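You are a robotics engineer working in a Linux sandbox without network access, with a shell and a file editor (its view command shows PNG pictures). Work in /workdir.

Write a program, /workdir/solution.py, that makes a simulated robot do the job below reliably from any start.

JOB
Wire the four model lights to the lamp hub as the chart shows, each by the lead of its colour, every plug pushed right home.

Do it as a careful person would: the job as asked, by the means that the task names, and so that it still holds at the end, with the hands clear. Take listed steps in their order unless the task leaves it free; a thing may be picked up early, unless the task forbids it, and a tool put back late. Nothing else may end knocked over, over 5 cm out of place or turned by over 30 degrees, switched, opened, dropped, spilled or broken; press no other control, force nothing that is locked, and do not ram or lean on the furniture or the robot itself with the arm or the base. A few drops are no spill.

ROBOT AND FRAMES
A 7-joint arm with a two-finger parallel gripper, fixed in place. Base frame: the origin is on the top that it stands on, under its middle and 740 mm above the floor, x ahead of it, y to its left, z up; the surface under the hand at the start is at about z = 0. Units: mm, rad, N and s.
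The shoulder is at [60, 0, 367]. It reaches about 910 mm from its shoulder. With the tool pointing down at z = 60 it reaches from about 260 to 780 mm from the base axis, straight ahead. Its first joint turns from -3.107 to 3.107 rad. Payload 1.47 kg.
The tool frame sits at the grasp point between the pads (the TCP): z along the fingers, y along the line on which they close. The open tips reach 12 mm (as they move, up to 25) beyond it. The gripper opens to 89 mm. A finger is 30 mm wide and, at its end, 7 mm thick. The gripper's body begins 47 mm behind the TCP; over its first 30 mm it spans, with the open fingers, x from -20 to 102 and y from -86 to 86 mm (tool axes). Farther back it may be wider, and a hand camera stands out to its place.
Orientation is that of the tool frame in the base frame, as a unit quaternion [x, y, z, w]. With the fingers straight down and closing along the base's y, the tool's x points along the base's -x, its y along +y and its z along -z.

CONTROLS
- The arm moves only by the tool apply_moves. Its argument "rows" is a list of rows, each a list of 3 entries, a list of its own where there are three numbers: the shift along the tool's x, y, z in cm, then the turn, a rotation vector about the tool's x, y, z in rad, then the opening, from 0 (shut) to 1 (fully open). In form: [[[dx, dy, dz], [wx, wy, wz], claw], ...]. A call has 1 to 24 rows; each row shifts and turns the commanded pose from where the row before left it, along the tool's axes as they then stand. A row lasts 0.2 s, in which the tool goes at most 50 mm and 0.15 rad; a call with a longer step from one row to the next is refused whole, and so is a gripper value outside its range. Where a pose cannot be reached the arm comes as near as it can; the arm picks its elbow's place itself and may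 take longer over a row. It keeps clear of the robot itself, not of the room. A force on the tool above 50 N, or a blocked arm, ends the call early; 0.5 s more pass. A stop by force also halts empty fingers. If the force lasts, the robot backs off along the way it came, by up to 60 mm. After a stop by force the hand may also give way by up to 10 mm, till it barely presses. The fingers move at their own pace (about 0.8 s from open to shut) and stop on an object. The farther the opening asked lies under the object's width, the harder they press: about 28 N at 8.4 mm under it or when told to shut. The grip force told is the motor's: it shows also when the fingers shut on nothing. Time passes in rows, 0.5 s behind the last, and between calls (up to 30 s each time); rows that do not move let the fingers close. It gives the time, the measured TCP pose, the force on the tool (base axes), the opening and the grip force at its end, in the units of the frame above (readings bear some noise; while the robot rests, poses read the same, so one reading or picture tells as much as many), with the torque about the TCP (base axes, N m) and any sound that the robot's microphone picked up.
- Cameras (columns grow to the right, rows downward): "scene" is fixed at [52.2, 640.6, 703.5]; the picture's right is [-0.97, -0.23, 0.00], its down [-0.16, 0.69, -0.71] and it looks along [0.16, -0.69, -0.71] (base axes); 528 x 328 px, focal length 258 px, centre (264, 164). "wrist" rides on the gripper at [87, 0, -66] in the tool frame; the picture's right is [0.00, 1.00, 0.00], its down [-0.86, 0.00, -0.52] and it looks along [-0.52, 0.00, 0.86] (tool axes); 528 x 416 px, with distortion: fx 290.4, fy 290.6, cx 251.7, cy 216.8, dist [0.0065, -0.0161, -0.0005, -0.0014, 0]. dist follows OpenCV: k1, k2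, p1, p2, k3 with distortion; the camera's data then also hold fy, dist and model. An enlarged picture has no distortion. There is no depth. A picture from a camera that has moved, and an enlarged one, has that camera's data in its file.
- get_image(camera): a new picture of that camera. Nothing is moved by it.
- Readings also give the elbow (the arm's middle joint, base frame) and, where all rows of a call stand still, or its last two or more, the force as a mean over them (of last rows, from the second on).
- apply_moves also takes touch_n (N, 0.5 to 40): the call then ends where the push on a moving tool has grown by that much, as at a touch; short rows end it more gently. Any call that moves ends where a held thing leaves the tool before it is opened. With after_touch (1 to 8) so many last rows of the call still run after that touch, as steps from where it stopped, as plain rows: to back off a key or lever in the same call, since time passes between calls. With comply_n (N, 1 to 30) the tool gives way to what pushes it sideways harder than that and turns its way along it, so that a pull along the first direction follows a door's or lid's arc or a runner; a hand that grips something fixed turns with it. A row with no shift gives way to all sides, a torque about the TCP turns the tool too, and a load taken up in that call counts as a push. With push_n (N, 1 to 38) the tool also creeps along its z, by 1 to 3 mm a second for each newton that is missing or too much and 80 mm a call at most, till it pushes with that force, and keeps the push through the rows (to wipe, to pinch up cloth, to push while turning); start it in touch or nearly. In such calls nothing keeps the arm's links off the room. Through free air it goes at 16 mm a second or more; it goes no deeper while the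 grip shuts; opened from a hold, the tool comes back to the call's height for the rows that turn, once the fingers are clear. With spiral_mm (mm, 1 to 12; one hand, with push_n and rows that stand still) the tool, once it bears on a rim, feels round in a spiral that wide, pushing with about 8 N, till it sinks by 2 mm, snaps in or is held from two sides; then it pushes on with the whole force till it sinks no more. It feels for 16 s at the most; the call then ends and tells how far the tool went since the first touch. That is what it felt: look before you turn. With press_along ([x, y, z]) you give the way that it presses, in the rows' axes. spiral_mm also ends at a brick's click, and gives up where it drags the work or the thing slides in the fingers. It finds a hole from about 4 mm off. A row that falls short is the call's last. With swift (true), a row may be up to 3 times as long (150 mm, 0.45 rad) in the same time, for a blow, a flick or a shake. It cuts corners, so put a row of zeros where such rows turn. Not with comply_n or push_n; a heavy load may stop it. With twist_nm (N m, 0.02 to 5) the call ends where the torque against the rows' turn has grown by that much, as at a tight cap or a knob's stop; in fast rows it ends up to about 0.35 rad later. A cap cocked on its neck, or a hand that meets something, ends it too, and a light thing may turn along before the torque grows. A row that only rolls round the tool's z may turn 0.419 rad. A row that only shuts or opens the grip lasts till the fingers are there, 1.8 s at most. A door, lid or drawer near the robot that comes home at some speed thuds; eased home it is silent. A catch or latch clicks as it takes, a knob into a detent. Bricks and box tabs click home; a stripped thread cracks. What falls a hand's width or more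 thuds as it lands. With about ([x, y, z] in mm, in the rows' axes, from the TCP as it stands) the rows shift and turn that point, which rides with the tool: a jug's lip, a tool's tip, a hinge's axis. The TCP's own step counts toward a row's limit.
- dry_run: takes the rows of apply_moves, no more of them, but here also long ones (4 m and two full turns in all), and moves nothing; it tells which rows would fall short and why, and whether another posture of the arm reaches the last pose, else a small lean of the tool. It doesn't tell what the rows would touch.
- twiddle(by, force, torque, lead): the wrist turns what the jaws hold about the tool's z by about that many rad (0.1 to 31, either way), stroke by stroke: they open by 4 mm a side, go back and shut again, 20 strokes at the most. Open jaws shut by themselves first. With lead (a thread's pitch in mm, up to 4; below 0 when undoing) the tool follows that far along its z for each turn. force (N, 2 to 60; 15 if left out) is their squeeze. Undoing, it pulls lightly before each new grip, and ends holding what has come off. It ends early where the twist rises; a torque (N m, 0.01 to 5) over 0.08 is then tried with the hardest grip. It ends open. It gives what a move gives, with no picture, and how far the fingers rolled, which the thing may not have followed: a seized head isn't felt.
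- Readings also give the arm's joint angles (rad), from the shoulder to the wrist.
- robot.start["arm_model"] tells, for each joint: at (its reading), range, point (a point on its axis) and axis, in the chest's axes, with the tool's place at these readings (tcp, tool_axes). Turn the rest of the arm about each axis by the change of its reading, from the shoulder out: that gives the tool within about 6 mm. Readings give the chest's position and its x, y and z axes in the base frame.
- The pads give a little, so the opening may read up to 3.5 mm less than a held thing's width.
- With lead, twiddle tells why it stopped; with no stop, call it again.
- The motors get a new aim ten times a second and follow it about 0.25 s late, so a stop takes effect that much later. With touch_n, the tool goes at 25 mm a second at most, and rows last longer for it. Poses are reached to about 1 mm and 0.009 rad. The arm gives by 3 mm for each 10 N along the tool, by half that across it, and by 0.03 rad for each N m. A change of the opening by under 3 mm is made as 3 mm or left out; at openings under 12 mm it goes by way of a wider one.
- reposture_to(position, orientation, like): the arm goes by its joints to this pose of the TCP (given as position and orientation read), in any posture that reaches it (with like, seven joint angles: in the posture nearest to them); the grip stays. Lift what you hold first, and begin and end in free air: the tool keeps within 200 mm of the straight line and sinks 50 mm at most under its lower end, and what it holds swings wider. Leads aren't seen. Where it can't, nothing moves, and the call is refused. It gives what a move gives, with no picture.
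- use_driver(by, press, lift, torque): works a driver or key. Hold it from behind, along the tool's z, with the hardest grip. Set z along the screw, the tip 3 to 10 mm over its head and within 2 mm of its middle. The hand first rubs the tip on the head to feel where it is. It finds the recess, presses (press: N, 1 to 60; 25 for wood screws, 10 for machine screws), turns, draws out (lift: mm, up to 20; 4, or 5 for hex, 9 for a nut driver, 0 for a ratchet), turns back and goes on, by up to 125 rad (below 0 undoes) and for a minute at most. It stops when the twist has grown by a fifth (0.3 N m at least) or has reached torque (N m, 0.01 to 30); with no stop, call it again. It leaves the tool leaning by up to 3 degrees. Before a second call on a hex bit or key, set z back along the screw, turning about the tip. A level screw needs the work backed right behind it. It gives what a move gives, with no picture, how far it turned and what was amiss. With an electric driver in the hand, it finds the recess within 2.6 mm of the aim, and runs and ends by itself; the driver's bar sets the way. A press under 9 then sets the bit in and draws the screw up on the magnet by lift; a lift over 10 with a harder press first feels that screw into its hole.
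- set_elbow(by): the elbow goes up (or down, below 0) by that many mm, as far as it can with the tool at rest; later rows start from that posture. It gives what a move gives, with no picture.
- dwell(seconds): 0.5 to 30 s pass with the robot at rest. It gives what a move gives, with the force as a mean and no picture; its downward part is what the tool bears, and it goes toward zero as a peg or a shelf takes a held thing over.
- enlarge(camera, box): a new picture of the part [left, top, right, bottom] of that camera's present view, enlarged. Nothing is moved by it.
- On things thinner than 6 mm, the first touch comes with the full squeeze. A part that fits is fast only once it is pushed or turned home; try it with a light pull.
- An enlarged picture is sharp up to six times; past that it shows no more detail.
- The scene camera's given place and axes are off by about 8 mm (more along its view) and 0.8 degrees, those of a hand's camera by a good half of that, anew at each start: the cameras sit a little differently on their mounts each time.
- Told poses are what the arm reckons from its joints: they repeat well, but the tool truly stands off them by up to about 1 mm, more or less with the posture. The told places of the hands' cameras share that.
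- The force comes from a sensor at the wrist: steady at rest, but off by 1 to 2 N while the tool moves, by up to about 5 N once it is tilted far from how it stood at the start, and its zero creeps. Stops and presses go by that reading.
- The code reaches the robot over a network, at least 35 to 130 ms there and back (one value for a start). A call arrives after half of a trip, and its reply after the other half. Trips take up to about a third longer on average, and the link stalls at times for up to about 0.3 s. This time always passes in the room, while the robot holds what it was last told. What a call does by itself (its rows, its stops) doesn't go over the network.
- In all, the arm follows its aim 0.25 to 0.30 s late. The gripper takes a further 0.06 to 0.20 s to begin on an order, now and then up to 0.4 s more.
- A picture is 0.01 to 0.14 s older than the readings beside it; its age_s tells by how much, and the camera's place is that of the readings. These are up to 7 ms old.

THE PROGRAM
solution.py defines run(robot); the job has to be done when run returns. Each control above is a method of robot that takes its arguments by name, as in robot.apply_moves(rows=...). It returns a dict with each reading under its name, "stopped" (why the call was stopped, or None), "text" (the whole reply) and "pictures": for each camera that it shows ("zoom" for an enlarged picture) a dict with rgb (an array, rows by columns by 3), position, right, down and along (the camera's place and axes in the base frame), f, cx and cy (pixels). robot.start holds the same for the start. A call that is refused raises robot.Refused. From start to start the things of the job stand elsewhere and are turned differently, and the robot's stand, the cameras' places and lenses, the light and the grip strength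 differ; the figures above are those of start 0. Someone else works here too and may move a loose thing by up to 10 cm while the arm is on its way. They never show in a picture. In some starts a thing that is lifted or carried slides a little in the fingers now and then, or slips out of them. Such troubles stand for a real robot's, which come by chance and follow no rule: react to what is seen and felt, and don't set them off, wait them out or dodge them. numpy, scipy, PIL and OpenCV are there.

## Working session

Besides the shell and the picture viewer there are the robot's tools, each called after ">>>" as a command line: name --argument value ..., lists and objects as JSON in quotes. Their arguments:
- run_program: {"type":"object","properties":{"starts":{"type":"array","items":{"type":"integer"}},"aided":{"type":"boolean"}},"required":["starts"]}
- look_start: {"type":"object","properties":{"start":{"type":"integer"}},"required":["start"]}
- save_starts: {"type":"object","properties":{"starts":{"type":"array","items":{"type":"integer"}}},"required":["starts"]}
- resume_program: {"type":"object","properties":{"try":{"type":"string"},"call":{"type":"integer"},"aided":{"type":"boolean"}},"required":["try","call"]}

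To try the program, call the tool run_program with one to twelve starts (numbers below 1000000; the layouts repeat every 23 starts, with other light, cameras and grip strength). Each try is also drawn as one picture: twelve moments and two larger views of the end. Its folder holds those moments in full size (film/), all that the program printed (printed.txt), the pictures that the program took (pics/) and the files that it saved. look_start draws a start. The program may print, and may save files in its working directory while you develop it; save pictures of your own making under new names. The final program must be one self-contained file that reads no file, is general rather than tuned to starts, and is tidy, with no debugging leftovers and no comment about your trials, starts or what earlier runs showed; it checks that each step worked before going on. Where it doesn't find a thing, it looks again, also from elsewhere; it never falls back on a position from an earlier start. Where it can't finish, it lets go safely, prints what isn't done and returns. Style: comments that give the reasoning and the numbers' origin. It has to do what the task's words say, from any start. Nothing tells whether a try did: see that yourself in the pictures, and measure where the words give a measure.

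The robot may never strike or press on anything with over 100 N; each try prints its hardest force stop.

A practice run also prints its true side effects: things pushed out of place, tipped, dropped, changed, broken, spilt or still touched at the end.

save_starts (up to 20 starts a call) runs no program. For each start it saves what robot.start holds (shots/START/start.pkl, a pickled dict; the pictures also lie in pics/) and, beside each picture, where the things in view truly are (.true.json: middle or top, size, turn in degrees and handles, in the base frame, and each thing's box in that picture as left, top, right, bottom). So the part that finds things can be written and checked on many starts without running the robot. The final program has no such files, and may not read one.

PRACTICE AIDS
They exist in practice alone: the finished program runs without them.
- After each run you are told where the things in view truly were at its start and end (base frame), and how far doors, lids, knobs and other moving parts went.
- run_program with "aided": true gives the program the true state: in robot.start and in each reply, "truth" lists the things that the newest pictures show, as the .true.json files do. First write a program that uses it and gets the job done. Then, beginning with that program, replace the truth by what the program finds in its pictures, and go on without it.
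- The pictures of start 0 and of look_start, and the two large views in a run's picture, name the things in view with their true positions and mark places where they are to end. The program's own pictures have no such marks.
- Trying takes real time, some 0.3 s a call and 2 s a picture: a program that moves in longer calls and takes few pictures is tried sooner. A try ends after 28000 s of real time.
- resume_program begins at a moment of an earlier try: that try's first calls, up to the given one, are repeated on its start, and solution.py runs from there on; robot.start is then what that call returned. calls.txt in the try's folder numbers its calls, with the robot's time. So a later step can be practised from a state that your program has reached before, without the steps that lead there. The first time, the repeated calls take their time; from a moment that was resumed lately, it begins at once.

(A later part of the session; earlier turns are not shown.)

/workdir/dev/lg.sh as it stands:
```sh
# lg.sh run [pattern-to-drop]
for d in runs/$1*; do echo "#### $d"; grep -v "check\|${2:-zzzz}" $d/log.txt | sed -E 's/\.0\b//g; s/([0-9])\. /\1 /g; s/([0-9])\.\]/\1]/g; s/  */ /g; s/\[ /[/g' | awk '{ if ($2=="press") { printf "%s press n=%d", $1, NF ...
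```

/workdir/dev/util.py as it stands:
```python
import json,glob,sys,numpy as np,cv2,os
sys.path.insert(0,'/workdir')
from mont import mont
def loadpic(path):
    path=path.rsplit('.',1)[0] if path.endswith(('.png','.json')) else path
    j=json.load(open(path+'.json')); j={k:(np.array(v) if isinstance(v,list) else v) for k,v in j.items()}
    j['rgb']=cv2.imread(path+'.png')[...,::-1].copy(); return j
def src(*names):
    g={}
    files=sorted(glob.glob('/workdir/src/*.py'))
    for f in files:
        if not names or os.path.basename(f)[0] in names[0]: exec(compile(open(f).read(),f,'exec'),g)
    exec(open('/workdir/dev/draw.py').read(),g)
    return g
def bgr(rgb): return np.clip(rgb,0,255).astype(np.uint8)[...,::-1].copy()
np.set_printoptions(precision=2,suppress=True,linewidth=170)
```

>>> run_program --starts '[48,49,50,51,66,68,69,70]'

```text
start 48: the program ran to its end; ended at 1381 s after 896 calls; force stops 0; side effects: none; picture: runs/042_start48/film.png
truly, at the start (base frame, mm): blue lead middle [402.0, 9.0, 2.0]; blue plug middle [537.0, 22.0, 7.0], turned 156.0 degrees; blue plug middle [525.0, -25.0, 7.0], turned 78.0 degrees; red lead middle [355.0, 81.0, 2.0]; red plug middle [485.0, 119.0, 7.0], turned 15.0 degrees; red plug middle [482.0, 71.0, 7.0], turned -93.0 degrees; yellow lead middle [727.0, -9.0, 2.0]; yellow plug middle [604.0, 32.0, 7.0], turned -151.0 degrees; yellow plug middle [596.0, -16.0, 7.0], turned 5.0 degrees; green lead middle [746.0, 154.0, 2.0]; green plug middle [613.0, 132.0, 7.0], turned -162.0 degrees; green plug middle [637.0, 89.0, 7.0], turned 106.0 degrees; wiring chart middle [572.0, -308.0, 133.0], turned -180.0 degrees
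truly, at the end (base frame, mm): blue lead middle [718.0, -104.0, 52.0]; blue plug middle [580.0, -105.0, 42.0], turned -81.0 degrees; blue plug middle [861.0, -106.0, 42.0], turned 46.0 degrees; red lead middle [618.0, -153.0, 55.0]; red plug middle [745.0, -106.0, 42.0], turned -81.0 degrees; red plug middle [500.0, -105.0, 42.0], turned -149.0 degrees; yellow lead middle [499.0, -150.0, 45.0]; yellow plug middle [375.0, -105.0, 42.0], turned 96.0 degrees; yellow plug middle [620.0, -105.0, 42.0], turned 59.0 degrees; green lead middle [368.0, -121.0, 56.0]; green plug middle [540.0, -105.0, 42.0], turned 39.0 degrees; green plug middle [260.0, -105.0, 42.0], turned -20.0 degrees; wiring chart middle [572.0, -308.0, 133.0], turned -180.0 degrees
TROUBLE 2 2 another lead's cord lies on the socket
TROUBLE 1 1 no safe way to the socket was found
TROUBLE 1 1 another lead's cord lies on the socket
TROUBLE 1 1 the plug's cord hangs over the socket

start 49: the program ran to its end; ended at 1228 s after 796 calls; force stops 0; side effects: none; picture: runs/042_start49/film.png
truly, at the start (base frame, mm): blue lead middle [246.0, 294.0, 4.0]; blue plug middle [338.0, 390.0, 7.0], turned 27.0 degrees; blue plug middle [357.0, 345.0, 7.0], turned 68.0 degrees; red lead middle [209.0, 197.0, 2.0]; red plug middle [254.0, 324.0, 7.0], turned 68.0 degrees; red plug middle [292.0, 293.0, 7.0], turned 55.0 degrees; yellow lead middle [501.0, 519.0, 2.0]; yellow plug middle [397.0, 433.0, 7.0], turned 15.0 degrees; yellow plug middle [439.0, 408.0, 7.0], turned 76.0 degrees; green lead middle [519.0, 574.0, 4.0]; green plug middle [388.0, 552.0, 7.0], turned 148.0 degrees; green plug middle [408.0, 508.0, 7.0], turned -169.0 degrees; wiring chart middle [621.0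, 171.0, 133.0], turned -135.0 degrees
truly, at the end (base frame, mm): blue lead middle [581.0, 425.0, 76.0]; blue plug middle [484.0, 336.0, 42.0], turned -38.0 degrees; blue plug middle [682.0, 534.0, 42.0], turned 105.0 degrees; red lead middle [541.0, 321.0, 52.0]; red plug middle [428.0, 280.0, 42.0], turned -94.0 degrees; red plug middle [601.0, 453.0, 42.0], turned -39.0 degrees; yellow lead middle [459.0, 248.0, 47.0]; yellow plug middle [340.0, 191.0, 42.0], turned 141.0 degrees; yellow plug middle [512.0, 364.0, 42.0], turned 105.0 degrees; green lead middle [392.0, 174.0, 66.0]; green plug middle [258.0, 110.0, 42.0], turned 129.0 degrees; green plug middle [456.0, 308.0, 42.0], turned 141.0 degrees; wiring chart middle [621.0, 171.0, 133.0], turned -135.0 degrees
TROUBLE 1 1 another lead's cord lies on the socket
TROUBLE 1 1 the fingers shut to 18.4 mm, not on a plug

start 50: the program ran to its end; ended at 1023 s after 619 calls; force stops 0; side effects: none; picture: runs/042_start50/film.png
truly, at the start (base frame, mm): blue lead middle [271.0, -11.0, 2.0]; blue plug middle [393.0, 33.0, 7.0], turned 130.0 degrees; blue plug middle [401.0, -15.0, 7.0], turned -134.0 degrees; red lead middle [332.0, 58.0, 2.0]; red plug middle [448.0, 116.0, 7.0], turned 67.0 degrees; red plug middle [462.0, 70.0, 7.0], turned -86.0 degrees; yellow lead middle [697.0, -10.0, 2.0]; yellow plug middle [564.0, 10.0, 7.0], turned -71.0 degrees; yellow plug middle [573.0, -38.0, 7.0], turned 28.0 degrees; green lead middle [589.0, 43.0, 2.0]; green plug middle [498.0, 23.0, 7.0], turned 156.0 degrees; green plug middle [485.0, -24.0, 7.0], turned 89.0 degrees; wiring chart middle [460.0, -319.0, 133.0], turned 180.0 degrees
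truly, at the end (base frame, mm): blue lead middle [618.0, -148.0, 80.0]; blue plug middle [760.0, -105.0, 42.0], turned -81.0 degrees; blue plug middle [480.0, -105.0, 42.0], turned -100.0 degrees; red lead middle [517.0, -155.0, 60.0]; red plug middle [645.0, -105.0, 42.0], turned -86.0 degrees; red plug middle [400.0, -105.0, 42.0], turned -146.0 degrees; yellow lead middle [402.0, -153.0, 54.0]; yellow plug middle [275.0, -105.0, 42.0], turned 80.0 degrees; yellow plug middle [520.0, -105.0, 42.0], turned 120.0 degrees; green lead middle [307.0, -147.0, 72.0]; green plug middle [160.0, -105.0, 42.0], turned 30.0 degrees; green plug middle [440.0, -105.0, 42.0], turned 95.0 degrees; wiring chart middle [460.0, -319.0, 133.0], turned 180.0 degrees

start 51: the program ran to its end; ended at 1361 s after 829 calls; force stops 0; side effects: none; picture: runs/042_start51/film.png
truly, at the start (base frame, mm): blue lead middle [247.0, 49.0, 2.0]; blue plug middle [375.0, 6.0, 7.0], turned -29.0 degrees; blue plug middle [345.0, -32.0, 7.0], turned -16.0 degrees; red lead middle [335.0, -10.0, 4.0]; red plug middle [441.0, 62.0, 7.0], turned 33.0 degrees; red plug middle [461.0, 18.0, 7.0], turned 43.0 degrees; yellow lead middle [677.0, -16.0, 2.0]; yellow plug middle [545.0, 11.0, 7.0], turned 178.0 degrees; yellow plug middle [552.0, -38.0, 7.0], turned 26.0 degrees; green lead middle [687.0, 125.0, 2.0]; green plug middle [553.0, 109.0, 7.0], turned 117.0 degrees; green plug middle [575.0, 65.0, 7.0], turned 135.0 degrees; wiring chart middle [439.0, -307.0, 133.0], turned 180.0 degrees
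truly, at the end (base frame, mm): blue lead middle [600.0, -126.0, 66.0]; blue plug middle [760.0, -106.0, 42.0], turned -67.0 degrees; blue plug middle [480.0, -105.0, 42.0], turned -110.0 degrees; red lead middle [523.0, -145.0, 53.0]; red plug middle [645.0, -105.0, 42.0], turned -80.0 degrees; red plug middle [400.0, -105.0, 42.0], turned -80.0 degrees; yellow lead middle [396.0, -148.0, 45.0]; yellow plug middle [275.0, -105.0, 42.0], turned 80.0 degrees; yellow plug middle [520.0, -105.0, 42.0], turned 119.0 degrees; green lead middle [294.0, -152.0, 62.0]; green plug middle [160.0, -105.0, 42.0], turned 26.0 degrees; green plug middle [440.0, -105.0, 42.0], turned 100.0 degrees; wiring chart middle [439.0, -307.0, 133.0], turned 180.0 degrees
TROUBLE 2 7 no safe way to the socket was found
TROUBLE 2 7 no safe way to the socket was found
TROUBLE 2 7 no safe way to the socket was found
TROUBLE 1 1 another lead's cord lies on the socket

start 66: the program ran to its end; ended at 981 s after 600 calls; force stops 0; side effects: none; picture: runs/042_start66/film.png
truly, at the start (base frame, mm): blue lead middle [293.0, 288.0, 2.0]; blue plug middle [357.0, 407.0, 7.0], turned -148.0 degrees; blue plug middle [390.0, 370.0, 7.0], turned 134.0 degrees; red lead middle [116.0, 270.0, 2.0]; red plug middle [209.0, 368.0, 7.0], turned 44.0 degrees; red plug middle [231.0, 324.0, 7.0], turned -63.0 degrees; yellow lead middle [553.0, 521.0, 2.0]; yellow plug middle [429.0, 467.0, 7.0], turned -147.0 degrees; yellow plug middle [462.0, 431.0, 7.0], turned 61.0 degrees; green lead middle [502.0, 577.0, 2.0]; green plug middle [373.0, 539.0, 7.0], turned 126.0 degrees; green plug middle [401.0, 500.0, 7.0], turned 144.0 degrees
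truly, at the end (base frame, mm): blue lead middle [615.0, 408.0, 69.0]; blue plug middle [682.0, 534.0, 42.0], turned 11.0 degrees; blue plug middle [484.0, 336.0, 42.0], turned -64.0 degrees; red lead middle [546.0, 328.0, 51.0]; red plug middle [601.0, 453.0, 42.0], turned -31.0 degrees; red plug middle [428.0, 280.0, 42.0], turned -105.0 degrees; yellow lead middle [460.0, 247.0, 47.0]; yellow plug middle [339.0, 191.0, 42.0], turned 135.0 degrees; yellow plug middle [512.0, 364.0, 42.0], turned 105.0 degrees; green lead middle [359.0, 222.0, 45.0]; green plug middle [258.0, 110.0, 42.0], turned 125.0 degrees; green plug middle [456.0, 308.0, 42.0], turned 85.0 degrees; wiring chart middle [605.0, 165.0, 133.0], turned -133.0 degrees

start 68: the program ran to its end; ended at 1235 s after 747 calls; force stops 0; side effects: none; picture: runs/042_start68/film.png
truly, at the start (base frame, mm): blue lead middle [405.0, -7.0, 2.0]; blue plug middle [539.0, 12.0, 7.0], turned 159.0 degrees; blue plug middle [529.0, -35.0, 7.0], turned 80.0 degrees; red lead middle [318.0, 129.0, 2.0]; red plug middle [451.0, 103.0, 7.0], turned -27.0 degrees; red plug middle [426.0, 61.0, 7.0], turned -118.0 degrees; yellow lead middle [755.0, -14.0, 2.0]; yellow plug middle [626.0, 27.0, 7.0], turned 171.0 degrees; yellow plug middle [628.0, -22.0, 7.0], turned 20.0 degrees; green lead middle [708.0, 134.0, 2.0]; green plug middle [573.0, 137.0, 7.0], turned 109.0 degrees; green plug middle [588.0, 90.0, 7.0], turned 126.0 degrees; wiring chart middle [553.0, -306.0, 133.0], turned -179.0 degrees
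truly, at the end (base frame, mm): blue lead middle [728.0, -141.0, 78.0]; blue plug middle [580.0, -105.0, 42.0], turned -111.0 degrees; blue plug middle [860.0, -105.0, 42.0], turned -40.0 degrees; red lead middle [619.0, -153.0, 55.0]; red plug middle [745.0, -105.0, 42.0], turned -77.0 degrees; red plug middle [500.0, -105.0, 42.0], turned -146.0 degrees; yellow lead middle [498.0, -151.0, 48.0]; yellow plug middle [375.0, -105.0, 42.0], turned 84.0 degrees; yellow plug middle [620.0, -105.0, 42.0], turned 63.0 degrees; green lead middle [369.0, -151.0, 89.0]; green plug middle [540.0, -105.0, 42.0], turned -134.0 degrees; green plug middle [259.0, -106.0, 42.0], turned 144.0 degrees; wiring chart middle [553.0, -306.0, 133.0], turned -179.0 degrees
TROUBLE 2 2 another lead's cord lies on the socket

start 69: the program ran to its end; ended at 1547 s after 949 calls; force stops 0; side effects: none; picture: runs/042_start69/film.png
truly, at the start (base frame, mm): blue lead middle [315.0, -18.0, 2.0]; blue plug middle [449.0, -30.0, 7.0], turned 145.0 degrees; blue plug middle [429.0, -74.0, 7.0], turned 67.0 degrees; red lead middle [255.0, 64.0, 2.0]; red plug middle [387.0, 89.0, 7.0], turned 8.0 degrees; red plug middle [380.0, 41.0, 7.0], turned -99.0 degrees; yellow lead middle [683.0, -18.0, 3.0]; yellow plug middle [550.0, -43.0, 7.0], turned -162.0 degrees; yellow plug middle [575.0, -85.0, 7.0], turned 48.0 degrees; green lead middle [592.0, 18.0, 3.0]; green plug middle [474.0, 83.0, 7.0], turned -115.0 degrees; green plug middle [466.0, 36.0, 7.0], turned -71.0 degrees; wiring chart middle [401.0, -367.0, 133.0], turned -180.0 degrees
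truly, at the end (base frame, mm): blue lead middle [623.0, -204.0, 63.0]; blue plug middle [760.0, -155.0, 42.0], turned -84.0 degrees; blue plug middle [480.0, -155.0, 42.0], turned -66.0 degrees; red lead middle [516.0, -215.0, 49.0]; red plug middle [645.0, -155.0, 42.0], turned 14.0 degrees; red plug middle [400.0, -155.0, 42.0], turned -71.0 degrees; yellow lead middle [407.0, -185.0, 42.0]; yellow plug middle [520.0, -155.0, 42.0], turned 15.0 degrees; yellow plug middle [275.0, -155.0, 42.0], turned 80.0 degrees; green lead middle [407.0, -172.0, 38.0]; green plug middle [440.0, -156.0, 42.0], turned 101.0 degrees; green plug middle [355.0, -173.0, 8.0], turned -1.0 degrees; wiring chart middle [401.0, -367.0, 133.0], turned -180.0 degrees
TROUBLE 2 2 a move was stopped in row 5: the force on the tool changed by as much as was a
TROUBLE 2 2 a finger came down on something
TROUBLE 2 2 the fingers have no room at the plug
TROUBLE 2 2 a finger came down on something
TROUBLE 2 7 a finger came down on something
TROUBLE 2 7 a finger came down on something
TROUBLE 2 7 a finger came down on something
TROUBLE 2 7 a finger came down on something
TROUBLE 2 2 a finger came down on something
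TROUBLE 2 7 the fingers have no room at the plug
TROUBLE 2 7 the fingers have no room at the plug
TROUBLE 2 7 the fingers have no room at the plug
TROUBLE 2 7 the fingers have no room at the plug
TROUBLE 2 7 the fingers have no room at the plug
TROUBLE 2 7 the fingers have no room at the plug
TROUBLE 2 7 the fingers have no room at the plug
TROUBLE 2 7 the fingers have no room at the plug
Not done: the lead of port 3 is not home in its light.

start 70: the program ran to its end; ended at 1417 s after 973 calls; force stops 0; side effects: none; picture: runs/042_start70/film.png
truly, at the start (base frame, mm): blue lead middle [319.0, 78.0, 2.0]; blue plug middle [452.0, 61.0, 7.0], turned 143.0 degrees; blue plug middle [430.0, 17.0, 7.0], turned 65.0 degrees; red lead middle [388.0, 193.0, 2.0]; red plug middle [521.0, 175.0, 7.0], turned -78.0 degrees; red plug middle [499.0, 132.0, 7.0], turned -104.0 degrees; yellow lead middle [776.0, 22.0, 2.0]; yellow plug middle [645.0, 34.0, 7.0], turned 1.0 degrees; green lead middle [737.0, 146.0, 2.0]; green plug middle [607.0, 179.0, 7.0], turned 96.0 degrees; green plug middle [611.0, 131.0, 7.0], turned 113.0 degrees; wiring chart middle [484.0, -258.0, 133.0], turned -180.0 degrees
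truly, at the end (base frame, mm): blue lead middle [692.0, -41.0, 51.0]; blue plug middle [860.0, -55.0, 42.0], turned -40.0 degrees; blue plug middle [580.0, -55.0, 42.0], turned -100.0 degrees; red lead middle [619.0, -105.0, 50.0]; red plug middle [745.0, -55.0, 42.0], turned -80.0 degrees; red plug middle [500.0, -55.0, 42.0], turned -150.0 degrees; yellow lead middle [508.0, -83.0, 46.0]; yellow plug middle [376.0, -55.0, 42.0], turned 110.0 degrees; yellow plug middle [620.0, -55.0, 42.0], turned 74.0 degrees; green lead middle [522.0, 117.0, 19.0]; green plug middle [540.0, -55.0, 42.0], turned 30.0 degrees; wiring chart middle [484.0, -258.0, 133.0], turned -180.0 degrees
TROUBLE 2 2 another lead's cord lies on the socket
TROUBLE 2 2 the plug is not seen to lie on the table
TROUBLE 2 2 the plug is not seen to lie on the table
TROUBLE 2 7 no loose plug of the lead is in view
TROUBLE 2 7 no loose plug of the lead is in view
TROUBLE 2 7 no loose plug of the lead is in view
TROUBLE 2 7 no loose plug of the lead is in view
TROUBLE 2 7 no loose plug of the lead is in view
TROUBLE 2 7 no loose plug of the lead is in view
TROUBLE 2 7 no loose plug of the lead is in view
TROUBLE 2 7 no loose plug of the lead is in view
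TROUBLE 2 7 no loose plug of the lead is in view
TROUBLE 2 7 no loose plug of the lead is in view
TROUBLE 2 7 no loose plug of the lead is in view
TROUBLE 2 7 no loose plug of the lead is in view
Not done: the lead of port 3 is not home in its light.
```

```bash
cd /workdir && sh dev/lg.sh 042_start69 "sight\|hold\|held\|old\|rim" 260 | tail -150
```

```text
[327] port [0.12 0 0.09 0 ]
[327] brush True 90
[339] loose [468 -77 6] [72 89] 0.66 True [116.1 0.3 833.9 0.8 834.4 816.1 2.4]
[340] loose [348 -208 7] [336 92] 0.79 True [340.7 199.6 833.9 7.5 1722.8 3953.7 129.5]
[340] plan [100] None
[340] moving 10.31 43 0 [641 5] [336 390]
[347] found [344.8 -209 4.2] [324.1 68.7] 0.7 0.98
[352] TROUBLE 2 2 a move was stopped in row 5: the force on the tool changed by as much as was asked
[360] == 2 2
[370] loose [346 -207 4] [288 90] 1 True [689.5 651.9 689.8 784.5 834.4 835.4 787.4]
[371] loose [452 -84 5] [65 90] 0.68 True [835.9 6.4 834.2 3.3 834.4 835.4 2.9]
[371] plan [100] None
[371] moving 2.09 32 0 [441 50] [65 130]
[378] found [451.9 -84.1 10.7] [64.9 65.3] 0.95 0.56
[380] TROUBLE 2 2 a finger came down on something
[384] == 2 2
[394] loose [456 -84 5] [66 91] 0.84 True [835.2 5.4 834.1 2.5 834.4 835.4 2.7]
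[395] loose [346 -208 4] [288 90] 1 True [689.5 633.8 689.8 784.6 809.2 835.4 787.5]
[395] plan [100] None
[395] drag 30
[409] loose [452 -82 5] [80 88] 0.51 True [329 2.7 833.9 3.2 834.4 806.8 3.4]
[410] loose [344 -197 4] [284 90] 0.87 False [692.4 691.9 334.3 690.9 835.7 835.4 785.2]
[410] plan [100] None
[410] drag 30
[429] loose [356 -185 4] [292 90] 0.87 False [395.4 829.2 380.1 326 151.6 168.5 405.7]
[429] plan [100] None
[429] drag None
[429] TROUBLE 2 2 the fingers have no room at the plug
[430] == 2 2
[435] port [0 0 0.05 0 ]
[435] brush False 90
[447] loose [464 -78 6] [65 89] 0.9 True [197.3 0.7 834.1 1 828.8 780.9 2.5]
[447] plan [100] None
[447] moving 2.03 31 3.141592653589793 [541 50] [65 130]
[454] found [462.3 -76.5 -0.2] [63.7 47.8] 0.74 0.81
[455] TROUBLE 2 2 a finger came down on something
[459] == 2 7
[469] loose [464 -78 6] [65 89] 0.87 True [188.8 0.8 834.2 1.1 834.4 809.9 2.5]
[469] plan [100] None
[469] moving 4.51 70 3.141592653589793 [621 5] [65 70]
[476] found [462 -76.3 -0 ] [64.3 48 ] 0.76 0.84
[478] TROUBLE 2 7 a finger came down on something
[482] == 2 7
[492] loose [464 -78 6] [65 89] 0.92 True [204.3 0.9 834.2 1.2 834.4 835.4 2.5]
[492] plan [100] None
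[492] moving 4.51 70 3.141592653589793 [621 5] [65 70]
[499] found [462.4 -75.9 -0.7] [63.5 47.5] 0.78 0.81
[501] TROUBLE 2 7 a finger came down on something
[505] == 2 7
[515] loose [464 -78 6] [65 89] 0.92 True [188 1 834.2 1.2 830.4 791.7 2.5]
[515] plan [100] None
[515] moving 4.51 69 3.141592653589793 [621 5] [65 70]
[522] found [462.1 -76.4 0 ] [63.7 47.6] 0.78 0.83
[523] TROUBLE 2 7 a finger came down on something
[527] == 2 7
[537] loose [464 -78 6] [65 90] 0.9 True [207.3 1 834.2 1.2 834.4 835.4 2.4]
[537] plan [100] None
[537] moving 4.51 69 3.141592653589793 [621 5] [65 70]
[544] found [461.7 -76.9 0.8] [64.9 47.7] 0.78 0.81
[545] TROUBLE 2 7 a finger came down on something
[549] == 1 1
[554] port [0.08 0 0 0 ]
[554] brush True 90
[566] loose [445 -76 4] [347 89] 1 True [0 0.3 0.3 4.2 0.8 1.8 8.1]
[567] loose [462 -40 5] [333 91] 1 True [0 0.3 0.3 0.8 0.8 1.8 2.2]
[567] plan [100] None
[567] moving 3.02 51 0 [641 5] [347 390]
[574] found [444.6 -75.5 5.3] [347.7 89.4] 0.93 0.93
[589] loose [462 -40 5] [323 91] 1 True [0 0.3 0.3 1.1 0.8 1.8 2.7]
[590] loose [640 1 5] [17 92] 1 True [0 0.3 0.3 0.8 0.8 1.8 2.2]
[590] plan [4.6 3.1] 52
[597] found [639.8 1.9 6.6] [16.5 89.8] 1 0.93
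[603] insert 2.1 [16 110 99]
[608] yaw 110
[628] press n=10 5.2:16/2 4.8:18/1 0.8:14/1S 0.8:19/2
[632] seated [0 0 0.5] 1 True
[635] == 1 4
[645] loose [473 -27 4] [8 91] 1 True [0 0.3 0.3 0.8 0.8 1.8 2.2]
[645] plan [100] None
[645] moving 1.69 3 0 [501 50] [8 70]
[652] found [471.6 -27.1 5.2] [7.9 89.5] 0.93 0.93
[667] loose [502 50 5] [68 91] 1 True [0 0.3 0.3 0.8 0.8 1.8 2.2]
[667] plan [0.9] 60
[674] found [501.5 50.2 6.5] [68.3 89.8] 1 0.93
[680] insert 0.22 [69 100 180]
[686] yaw 100
[709] press n=13 4.6:15/1 4.2:17/1 0.9:14/2S 0.6:18/3
[713] seated [-0.1 -0 -0.1] 1 True
[726] == 2 2
[731] port [0 0 0.13 0 ]
[731] brush False 90
[743] loose [474 -66 7] [71 90] 0.96 True [0 0.3 4.1 0.8 834.4 835.4 2.2]
[743] plan [100] None
[743] moving 1.83 32 3.141592653589793 [601 50] [71 70]
[750] found [472.8 -65 2.3] [71.5 58.1] 0.91 0.97
[752] TROUBLE 2 2 a finger came down on something
[756] == 2 2
[761] port [0 0 0.13 0 ]
[761] brush False 90
[773] loose [476 -57 6] [71 91] 0.98 True [0 0.3 0.3 0.8 120.3 835.4 2.2]
[773] plan [100] None
[773] moving 1.82 33 3.141592653589793 [601 50] [71 70]
[780] found [474.5 -57.8 3.4] [70.6 62 ] 0.99 1
[795] loose [602 44 4] [53 91] 1 True [0 0.3 0.3 0.8 0.8 1.8 2.2]
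[795] plan [1.7] 52
[802] found [601.3 44.9 6.5] [52.8 89.9] 0.99 0.93
[808] insert 0.55 [53 100 51]
[813] yaw 100
[832] press n=9 5.4:13/2 4.7:16/2 1.9:15/1S 0.9:16/0
[836] seated [-0.5 -0.1 0.8] 0.94 True
[839] == 2 7
[849] loose [354 -187 7] [267 90] 0.68 False [446.3 381.3 524.9 277.7 598.7 651.2 382.1]
[849] plan [] None
[849] drag None
[849] TROUBLE 2 7 the fingers have no room at the plug
[850] == 2 7
[860] loose [354 -187 7] [267 89] 0.68 False [438.1 371.8 505.3 278.1 541.2 534.4 384.4]
[860] plan [] None
[860] drag None
[860] TROUBLE 2 7 the fingers have no room at the plug
[861] == 2 7
[871] loose [354 -187 7] [267 90] 0.69 False [515.5 442.4 593 273.4 637.2 637.5 371.7]
[871] plan [] None
[871] drag None
[871] TROUBLE 2 7 the fingers have no room at the plug
[872] == 2 7
[882] loose [354 -187 7] [267 90] 0.7 False [430.6 371 497.2 274.1 549.6 574.9 370.1]
[882] plan [] None
[882] drag None
[882] TROUBLE 2 7 the fingers have no room at the plug
[894] == 2 7
[904] loose [354 -187 7] [267 90] 0.69 False [453.9 390.7 527.7 271.8 591.9 630 372.4]
[904] plan [] None
[904] drag None
[904] TROUBLE 2 7 the fingers have no room at the plug
[905] == 2 7
[915] loose [354 -187 7] [268 90] 0.7 False [455.8 392.1 533.7 275.3 609.5 670.8 381.8]
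[915] plan [] None
[915] drag None
[915] TROUBLE 2 7 the fingers have no room at the plug
[916] == 2 7
[926] loose [354 -187 7] [267 89] 0.68 False [443.6 381.6 501.4 270.6 526 513.6 370.5]
[926] plan [] None
[926] drag None
[926] TROUBLE 2 7 the fingers have no room at the plug
[927] == 2 7
[937] loose [354 -186 7] [267 89] 0.68 False [453.7 396.4 500.4 266.5 511.5 490 365.8]
[937] plan [] None
[937] drag None
[937] TROUBLE 2 7 the fingers have no room at the plug
```

View /workdir/runs/042_start69/film.png

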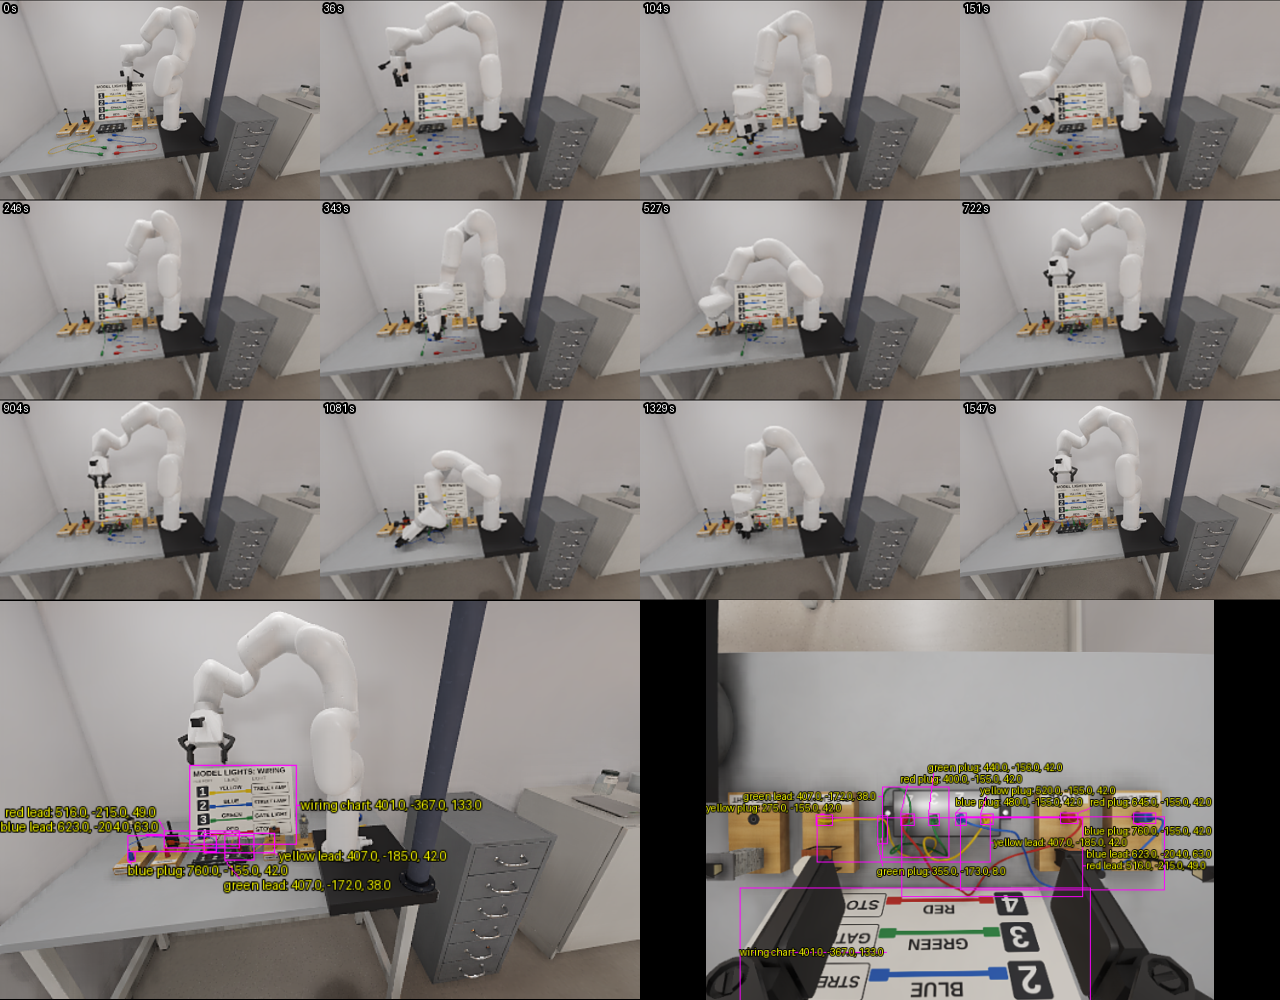

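```bash
cd /workdir && sh dev/lg.sh 042_start69 "sight\|hold\|held\|old\|rim" 72; cat dev/pic_at.py
```

```text
#### runs/042_start69
[44] cal [-0.7 1.9 -2.9] [460.1 -154.8 27.6] [52 -139 133 3] [6 4 7 5]
[44] == 0 0
[54] loose [539 -48 4] [201 91] 0.93 True [0 0.3 0.3 0.8 0.8 1.8 2.2]
[55] loose [563 -90 5] [201 89] 0.89 True [0 0.3 0.3 1.2 0.8 1.8 835.8]
[55] plan [10.3] 45
[55] moving 2.97 23 3.141592653589793 [421 50] [201 110]
[62] found [561.4 -90.4 5.1] [200.6 90.5] 1 1
[77] loose [418 47 4] [135 91] 0.99 False [0 0.3 0.8 1.3 1.4 2.4 2.7]
[78] loose [536 -48 5] [231 86] 1 True [0 1 0.3 1.5 1.1 3.1 2.9]
[78] plan [3.4] 60
[85] found [535.3 -47.6 6.5] [230.5 89.8] 0.99 0.93
[91] insert 3.19 [230 380 117]
[96] yaw 380
[116] press n=10 4.7:16/2 4.2:18/2 0.8:13/1S 0.7:17/0
[120] seated [-0 0.1 0.7] 1 True
[123] == 0 6
[133] loose [418 47 5] [122 92] 0.99 True [0 0.3 0.3 0.9 0.8 1.8 2.3]
[133] plan [0.9] 60
[140] found [417.1 47.5 6.3] [122.4 90.1] 0.98 0.93
[146] insert 0.63 [123 80 -0]
[152] yaw 80
[160] covers [[0, 0, 0], [0, 0, 0], [0, 0, 0], [0, 0.01, 0.06]]
[171] press n=9 3.3:12/1 2:13/1 -0.6:12/1S -1.1:20/2
[175] seated [0.1 -0 -0.3] 1 True
[178] == 3 3
[183] port [0 0 0.08 0 ]
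[183] brush False 90
[195] loose [402 89 6] [0 90] 0.94 True [0 0.3 0.3 0.8 0.8 1.8 2.2]
[196] loose [394 41 6] [0 90] 0.94 True [0 0.3 0.3 0.8 0.8 1.8 2.2]
[196] plan [100] None
[196] moving 2.51 34 0 [661 35] [0 50]
[203] found [392.9 40.7 5.2] [0.4 89.8] 0.93 0.93
[218] loose [664 30 5] [29 92] 1 True [0 0.3 0.3 0.8 0.8 1.8 2.2]
[219] loose [397 113 6] [70 89] 1 True [0 0.3 0.3 0.8 0.8 1.8 2.2]
[219] plan [1.6 8.1] 60
[226] found [662.8 31.2 6.8] [28.8 89.6] 1 0.93
[232] insert 1.16 [29 110 91]
[237] yaw 110
[256] press n=9 3.4:11/1 1.1:8/0 -0.4:10/1S -0.4:14/2
[260] seated [-0.1 -0 0.2] 1 True
[263] == 3 5
[273] loose [382 107 5] [120 92] 1 True [0 0.3 0.3 0.8 0.8 1.8 2.2]
[273] plan [0.6] 60
[280] found [380.8 108.1 5.7] [120 89.9] 1 0.93
[286] insert 0.21 [120 100 180]
[292] yaw 100
[300] covers [[0, 0, 0], [0, 0, 0], [0, 0, 0], [0, 0.04, 0.07]]
[315] press n=13 4.9:18/2 4.6:20/1 1.1:16/3S 0.4:20/2
[319] seated [-0.2 -0.1 -0.2] 0.98 True
[322] == 2 2
[327] port [0.12 0 0.09 0 ]
[327] brush True 90
[339] loose [468 -77 6] [72 89] 0.66 True [116.1 0.3 833.9 0.8 834.4 816.1 2.4]
[340] loose [348 -208 7] [336 92] 0.79 True [340.7 199.6 833.9 7.5 1722.8 3953.7 129.5]
[340] plan [100] None
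[340] moving 10.31 43 0 [641 5] [336 390]
[347] found [344.8 -209 4.2] [324.1 68.7] 0.7 0.98
[352] TROUBLE 2 2 a move was stopped in row 5: the force on the tool changed by as much as was asked
[360] == 2 2
[370] loose [346 -207 4] [288 90] 1 True [689.5 651.9 689.8 784.5 834.4 835.4 787.4]
[371] loose [452 -84 5] [65 90] 0.68 True [835.9 6.4 834.2 3.3 834.4 835.4 2.9]
[371] plan [100] None
[371] moving 2.09 32 0 [441 50] [65 130]
[378] found [451.9 -84.1 10.7] [64.9 65.3] 0.95 0.56
[380] TROUBLE 2 2 a finger came down on something
[384] == 2 2
[394] loose [456 -84 5] [66 91] 0.84 True [835.2 5.4 834.1 2.5 834.4 835.4 2.7]
[395] loose [346 -208 4] [288 90] 1 True [689.5 633.8 689.8 784.6 809.2 835.4 787.5]
[395] plan [100] None
[395] drag 30
[409] loose [452 -82 5] [80 88] 0.51 True [329 2.7 833.9 3.2 834.4 806.8 3.4]
[410] loose [344 -197 4] [284 90] 0.87 False [692.4 691.9 334.3 690.9 835.7 835.4 785.2]
# pic_at.py run call call ... : the pictures taken at these logged calls (or the latest before)
from util import *
d='runs/'+sys.argv[1]
calls=[l.split() for l in open(d+'/calls.txt')]
pc=[int(c[0]) for c in calls if c[3] in('get_image','enlarge')]
fs=sorted([f for f in glob.glob(d+'/pics/*.png') if not os.path.basename(f).startswith('000')],key=lambda p:int(os.path.basename(p).split('_')[0]))
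# the log counts dry runs too
pl=open(d+'/calls.txt').read().count('dry_run')
ims=[]
for a in sys.argv[2:]:
    lo,hi=(list(map(int,a.split('-')))*2)[:2]
    ks=[k for k,c in enumerate(pc) if lo<=c<=hi] or [max(k for k,c in enumerate(pc) if c<=lo)]
    for k in ks:
        p=loadpic(fs[k-len(pc)]); i=bgr(p['rgb'].astype(float)*min(170./float(np.percentile(p['rgb'],70)),1.6)); i=cv2.resize(i,(396,312),interpolation=cv2.INTER_AREA)
        cv2.putText(i,str(pc[k]),(3,15),0,.6,(255,0,255),2); ims.append(i)
mont(ims,4,'v/a.png'); print(len(pc),len(fs),pl)
```

```bash
cd /workdir && python3 dev/pic_at.py 042_start69 50 129 182 183 191 269 326 327 335 340 353 366
```

```text
254 254 10
```

View /workdir/v/a.png

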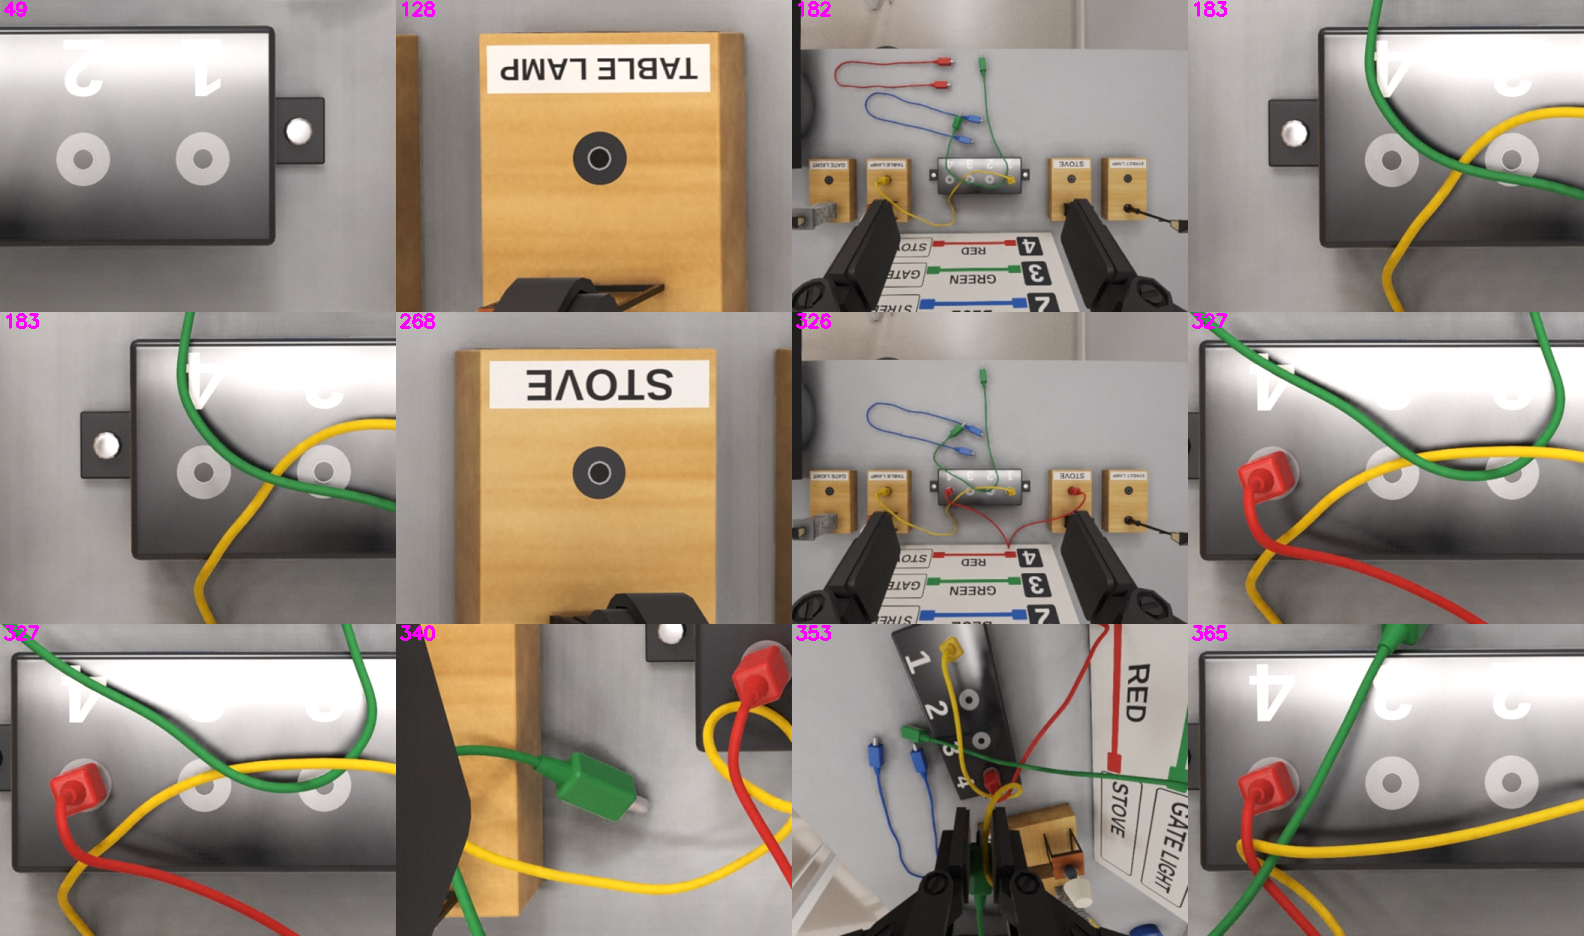

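```bash
cd /workdir && sh dev/lg.sh 042_start70 "sight\|hold\|held\|old\|rim\|press\|seated\|yaw" 260 | sed -n 1,110p
```

```text
#### runs/042_start70
[44] cal [-2.7 -4.7 8.1] [559.9 -54.9 27.4] [51 -139 132 3] [6 4 7 5]
[44] == 0 0
[54] loose [654 86 5] [147 89] 0.94 True [0 0.3 0.3 0.8 0.8 1.8 2.2]
[55] loose [635 41 4] [147 90] 0.94 True [0 0.3 0.3 0.8 0.8 1.8 2.2]
[55] plan [100] None
[55] moving 2.11 19 0 [460 105] [147 150]
[62] found [634.4 41 4.7] [146.8 89.7] 0.93 0.94
[77] loose [625 104 4] [176 90] 0.9 True [0 0.6 0.3 1.4 0.8 1.8 2.9]
[78] loose [460 105 6] [150 91] 1 True [0 0.3 0.3 0.8 0.8 1.8 2.2]
[78] plan [100 1.3] 60
[85] found [458.6 105.4 6.2] [150 89.9] 0.97 0.93
[91] insert 1.11 [150 70 88]
[124] == 0 6
[134] loose [617 118 7] [148 87] 1 False [1.9 4.4 0.7 6.7 0.8 1.8 7.2]
[134] plan [] None
[134] moving 1.74 2 0 [500 90] [148 150]
[141] found [617.3 118.1 6.8] [148.6 90.3] 0.88 0.91
[156] loose [501 91 7] [154 89] 0.99 True [0 0.3 0.3 0.8 0.8 1.8 2.2]
[156] plan [1] 60
[163] found [500 91.6 6.8] [154.1 84.3] 1 0.93
[169] insert 0.79 [154 110 -0]
[201] == 3 3
[211] loose [513 128 4] [342 90] 0.91 True [0 0.3 0.3 0.8 0.8 1.8 2.2]
[212] loose [535 171 5] [342 90] 0.93 True [0 0.3 0.3 0.8 0.8 1.8 2.2]
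[212] plan [2.9] 52
[219] found [512.9 127.9 6.3] [342.4 89.8] 1 0.93
[225] insert 1.27 [342 390 81]
[256] == 3 5
[266] loose [538 181 6] [39 90] 1 True [0 0.3 0.3 0.8 0.8 1.8 2.2]
[266] plan [2.5] 52
[273] found [537.3 182 5.6] [39.2 89.8] 1 0.93
[279] insert 1.08 [39 100 180]
[315] == 2 2
[325] loose [594 180 3] [175 88] 1 True [0 0.3 0.3 0.8 0.8 1.8 2.2]
[326] loose [597 134 3] [175 88] 0.99 True [0 0.3 0.3 0.8 0.8 1.8 2.2]
[326] plan [100] None
[326] moving 2.17 36 3.141592653589793 [500 150] [175 110]
[333] found [595.3 133.8 5.6] [175.2 90 ] 1 1
[348] loose [594 186 3] [159 91] 1 True [0 0.3 0.3 0.8 0.8 1.8 2.2]
[349] loose [498 148 4] [127 94] 1 True [0 0.3 0.3 0.8 0.8 1.8 2.2]
[349] plan [1.7 100 ] 60
[356] found [497.1 148 6.1] [126.6 90.3] 0.99 0.93
[362] insert 1.57 [127 40 77]
[371] SLID 0.55 [-0.2 -0 -0.3] 0.9 0.65
[375] SLID 0.6 [-0.3 -0.1 0.7] 0.7 0.69
[375] covers [[0, 0, 0], [0, 0, 0], [0.22, 0.22, 0.23], [0, 0, 0]]
[383] SLID 0.52 [-0.1 -0.3 0.2] 0.4 0.54
[383] covers [[0, 0.13, 0.67], [0, 0, 0], [0.18, 0.2, 0.19], [0, 0.04, 0]]
[383] TROUBLE 2 2 another lead's cord lies on the socket
[404] == 2 2
[409] port [0 0 0.13 0 ]
[409] brush False 90
[421] loose [487 156 3] [33 89] 1 True [0 0.3 0.3 0.8 0.8 1.8 2.2]
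[421] plan [6.1] 60
[421] moving 1.61 15 0 [480 150] [33 110]
[428] found [486.8 155.6 5.5] [32.7 89.7] 0.92 0.93
[443] loose [504 187 3] [260 96] 0.67 True [0 0.3 0.3 0.8 0.8 1.8 2.2]
[443] plan [2.6] 60
[450] found [505.8 184.8 17.7] [265.7 111.2] 0.89 0.82
[450] TROUBLE 2 2 the plug is not seen to lie on the table
[454] == 2 2
[464] loose [504 187 3] [260 96] 0.63 True [0 0.3 0.3 0.8 0.8 1.8 2.2]
[464] plan [2.6] 60
[471] found [506 185.1 17.7] [265.2 111.3] 0.91 0.85
[471] TROUBLE 2 2 the plug is not seen to lie on the table
[475] == 2 2
[485] loose [504 186 4] [261 94] 0.52 True [0 0.3 0.3 0.8 0.8 1.8 2.2]
[485] plan [2.5] 60
[485] moving 2.66 54 3.141592653589793 [540 60] [261 310]
[492] found [506.3 185.7 17.1] [265.4 111.4] 0.98 0.88
[507] loose [535 130 4] [298 91] 0.96 True [0 0.3 0.3 0.8 0.8 1.8 2.2]
[507] plan [1.9] 60
[514] found [535 129.7 7.2] [298 84.3] 1 0.92
[520] insert 1.56 [298 390 92]
[533] SLID 0.59 [-0.2 -0.1 -0.2] 0.5 0.66
[551] == 2 7
[569] TROUBLE 2 7 no loose plug of the lead is in view
[570] == 2 7
[588] TROUBLE 2 7 no loose plug of the lead is in view
[589] == 2 7
[607] TROUBLE 2 7 no loose plug of the lead is in view
[608] == 2 7
[626] TROUBLE 2 7 no loose plug of the lead is in view
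[627] == 1 1
[637] loose [474 78 4] [-2 91] 0.93 True [0 0.3 0.3 0.8 0.8 1.8 2.2]
[638] loose [444 13 6] [343 90] 0.94 True [0 0.3 0.3 0.8 0.8 1.8 2.2]
[638] plan [100] None
[638] moving 2.76 43 0 [400 150] [343 470]
[645] found [442.9 13.5 5.4] [342.6 89.8] 0.92 0.93
[660] loose [474 78 5] [-2 90] 0.94 True [0 0.3 0.3 0.8 0.8 1.8 2.2]
[661] loose [402 152 5] [103 87] 1 True [0 0.3 0.3 0.8 0.8 1.8 2.2]
[661] plan [8.4 1.1] 60
[668] found [401.7 152.6 6 ] [102.7 86.2] 1 0.94
[674] insert 0.54 [103 80 129]
[706] == 1 4
[716] loose [480 91 5] [41 86] 0.98 True [0 0.3 0.3 0.8 0.8 1.8 2.2]
[716] plan [6.2] 45
[716] moving 2.41 10 0 [460 105] [41 150]
[723] found [479.1 91.1 4.6] [40.1 89.8] 0.93 0.93
[738] loose [462 107 4] [134 90] 0.99 True [0 0.3 0.3 0.8 1 2.2 2.2]
[738] plan [1.5] 52
[745] found [461.6 107.7 5.8] [133.8 90 ] 1 0.93
[751] insert 0.64 [134 140 180]
[799] == 2 7
[817] TROUBLE 2 7 no loose plug of the lead is in view
[818] == 2 7
[836] TROUBLE 2 7 no loose plug of the lead is in view
[837] == 2 7
[855] TROUBLE 2 7 no loose plug of the lead is in view
```

```bash
cd /workdir && python3 dev/pic_at.py 042_start70 324 347 367-384 408 409 420 442 484 506 555-570
```

```text
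264 264 11
```

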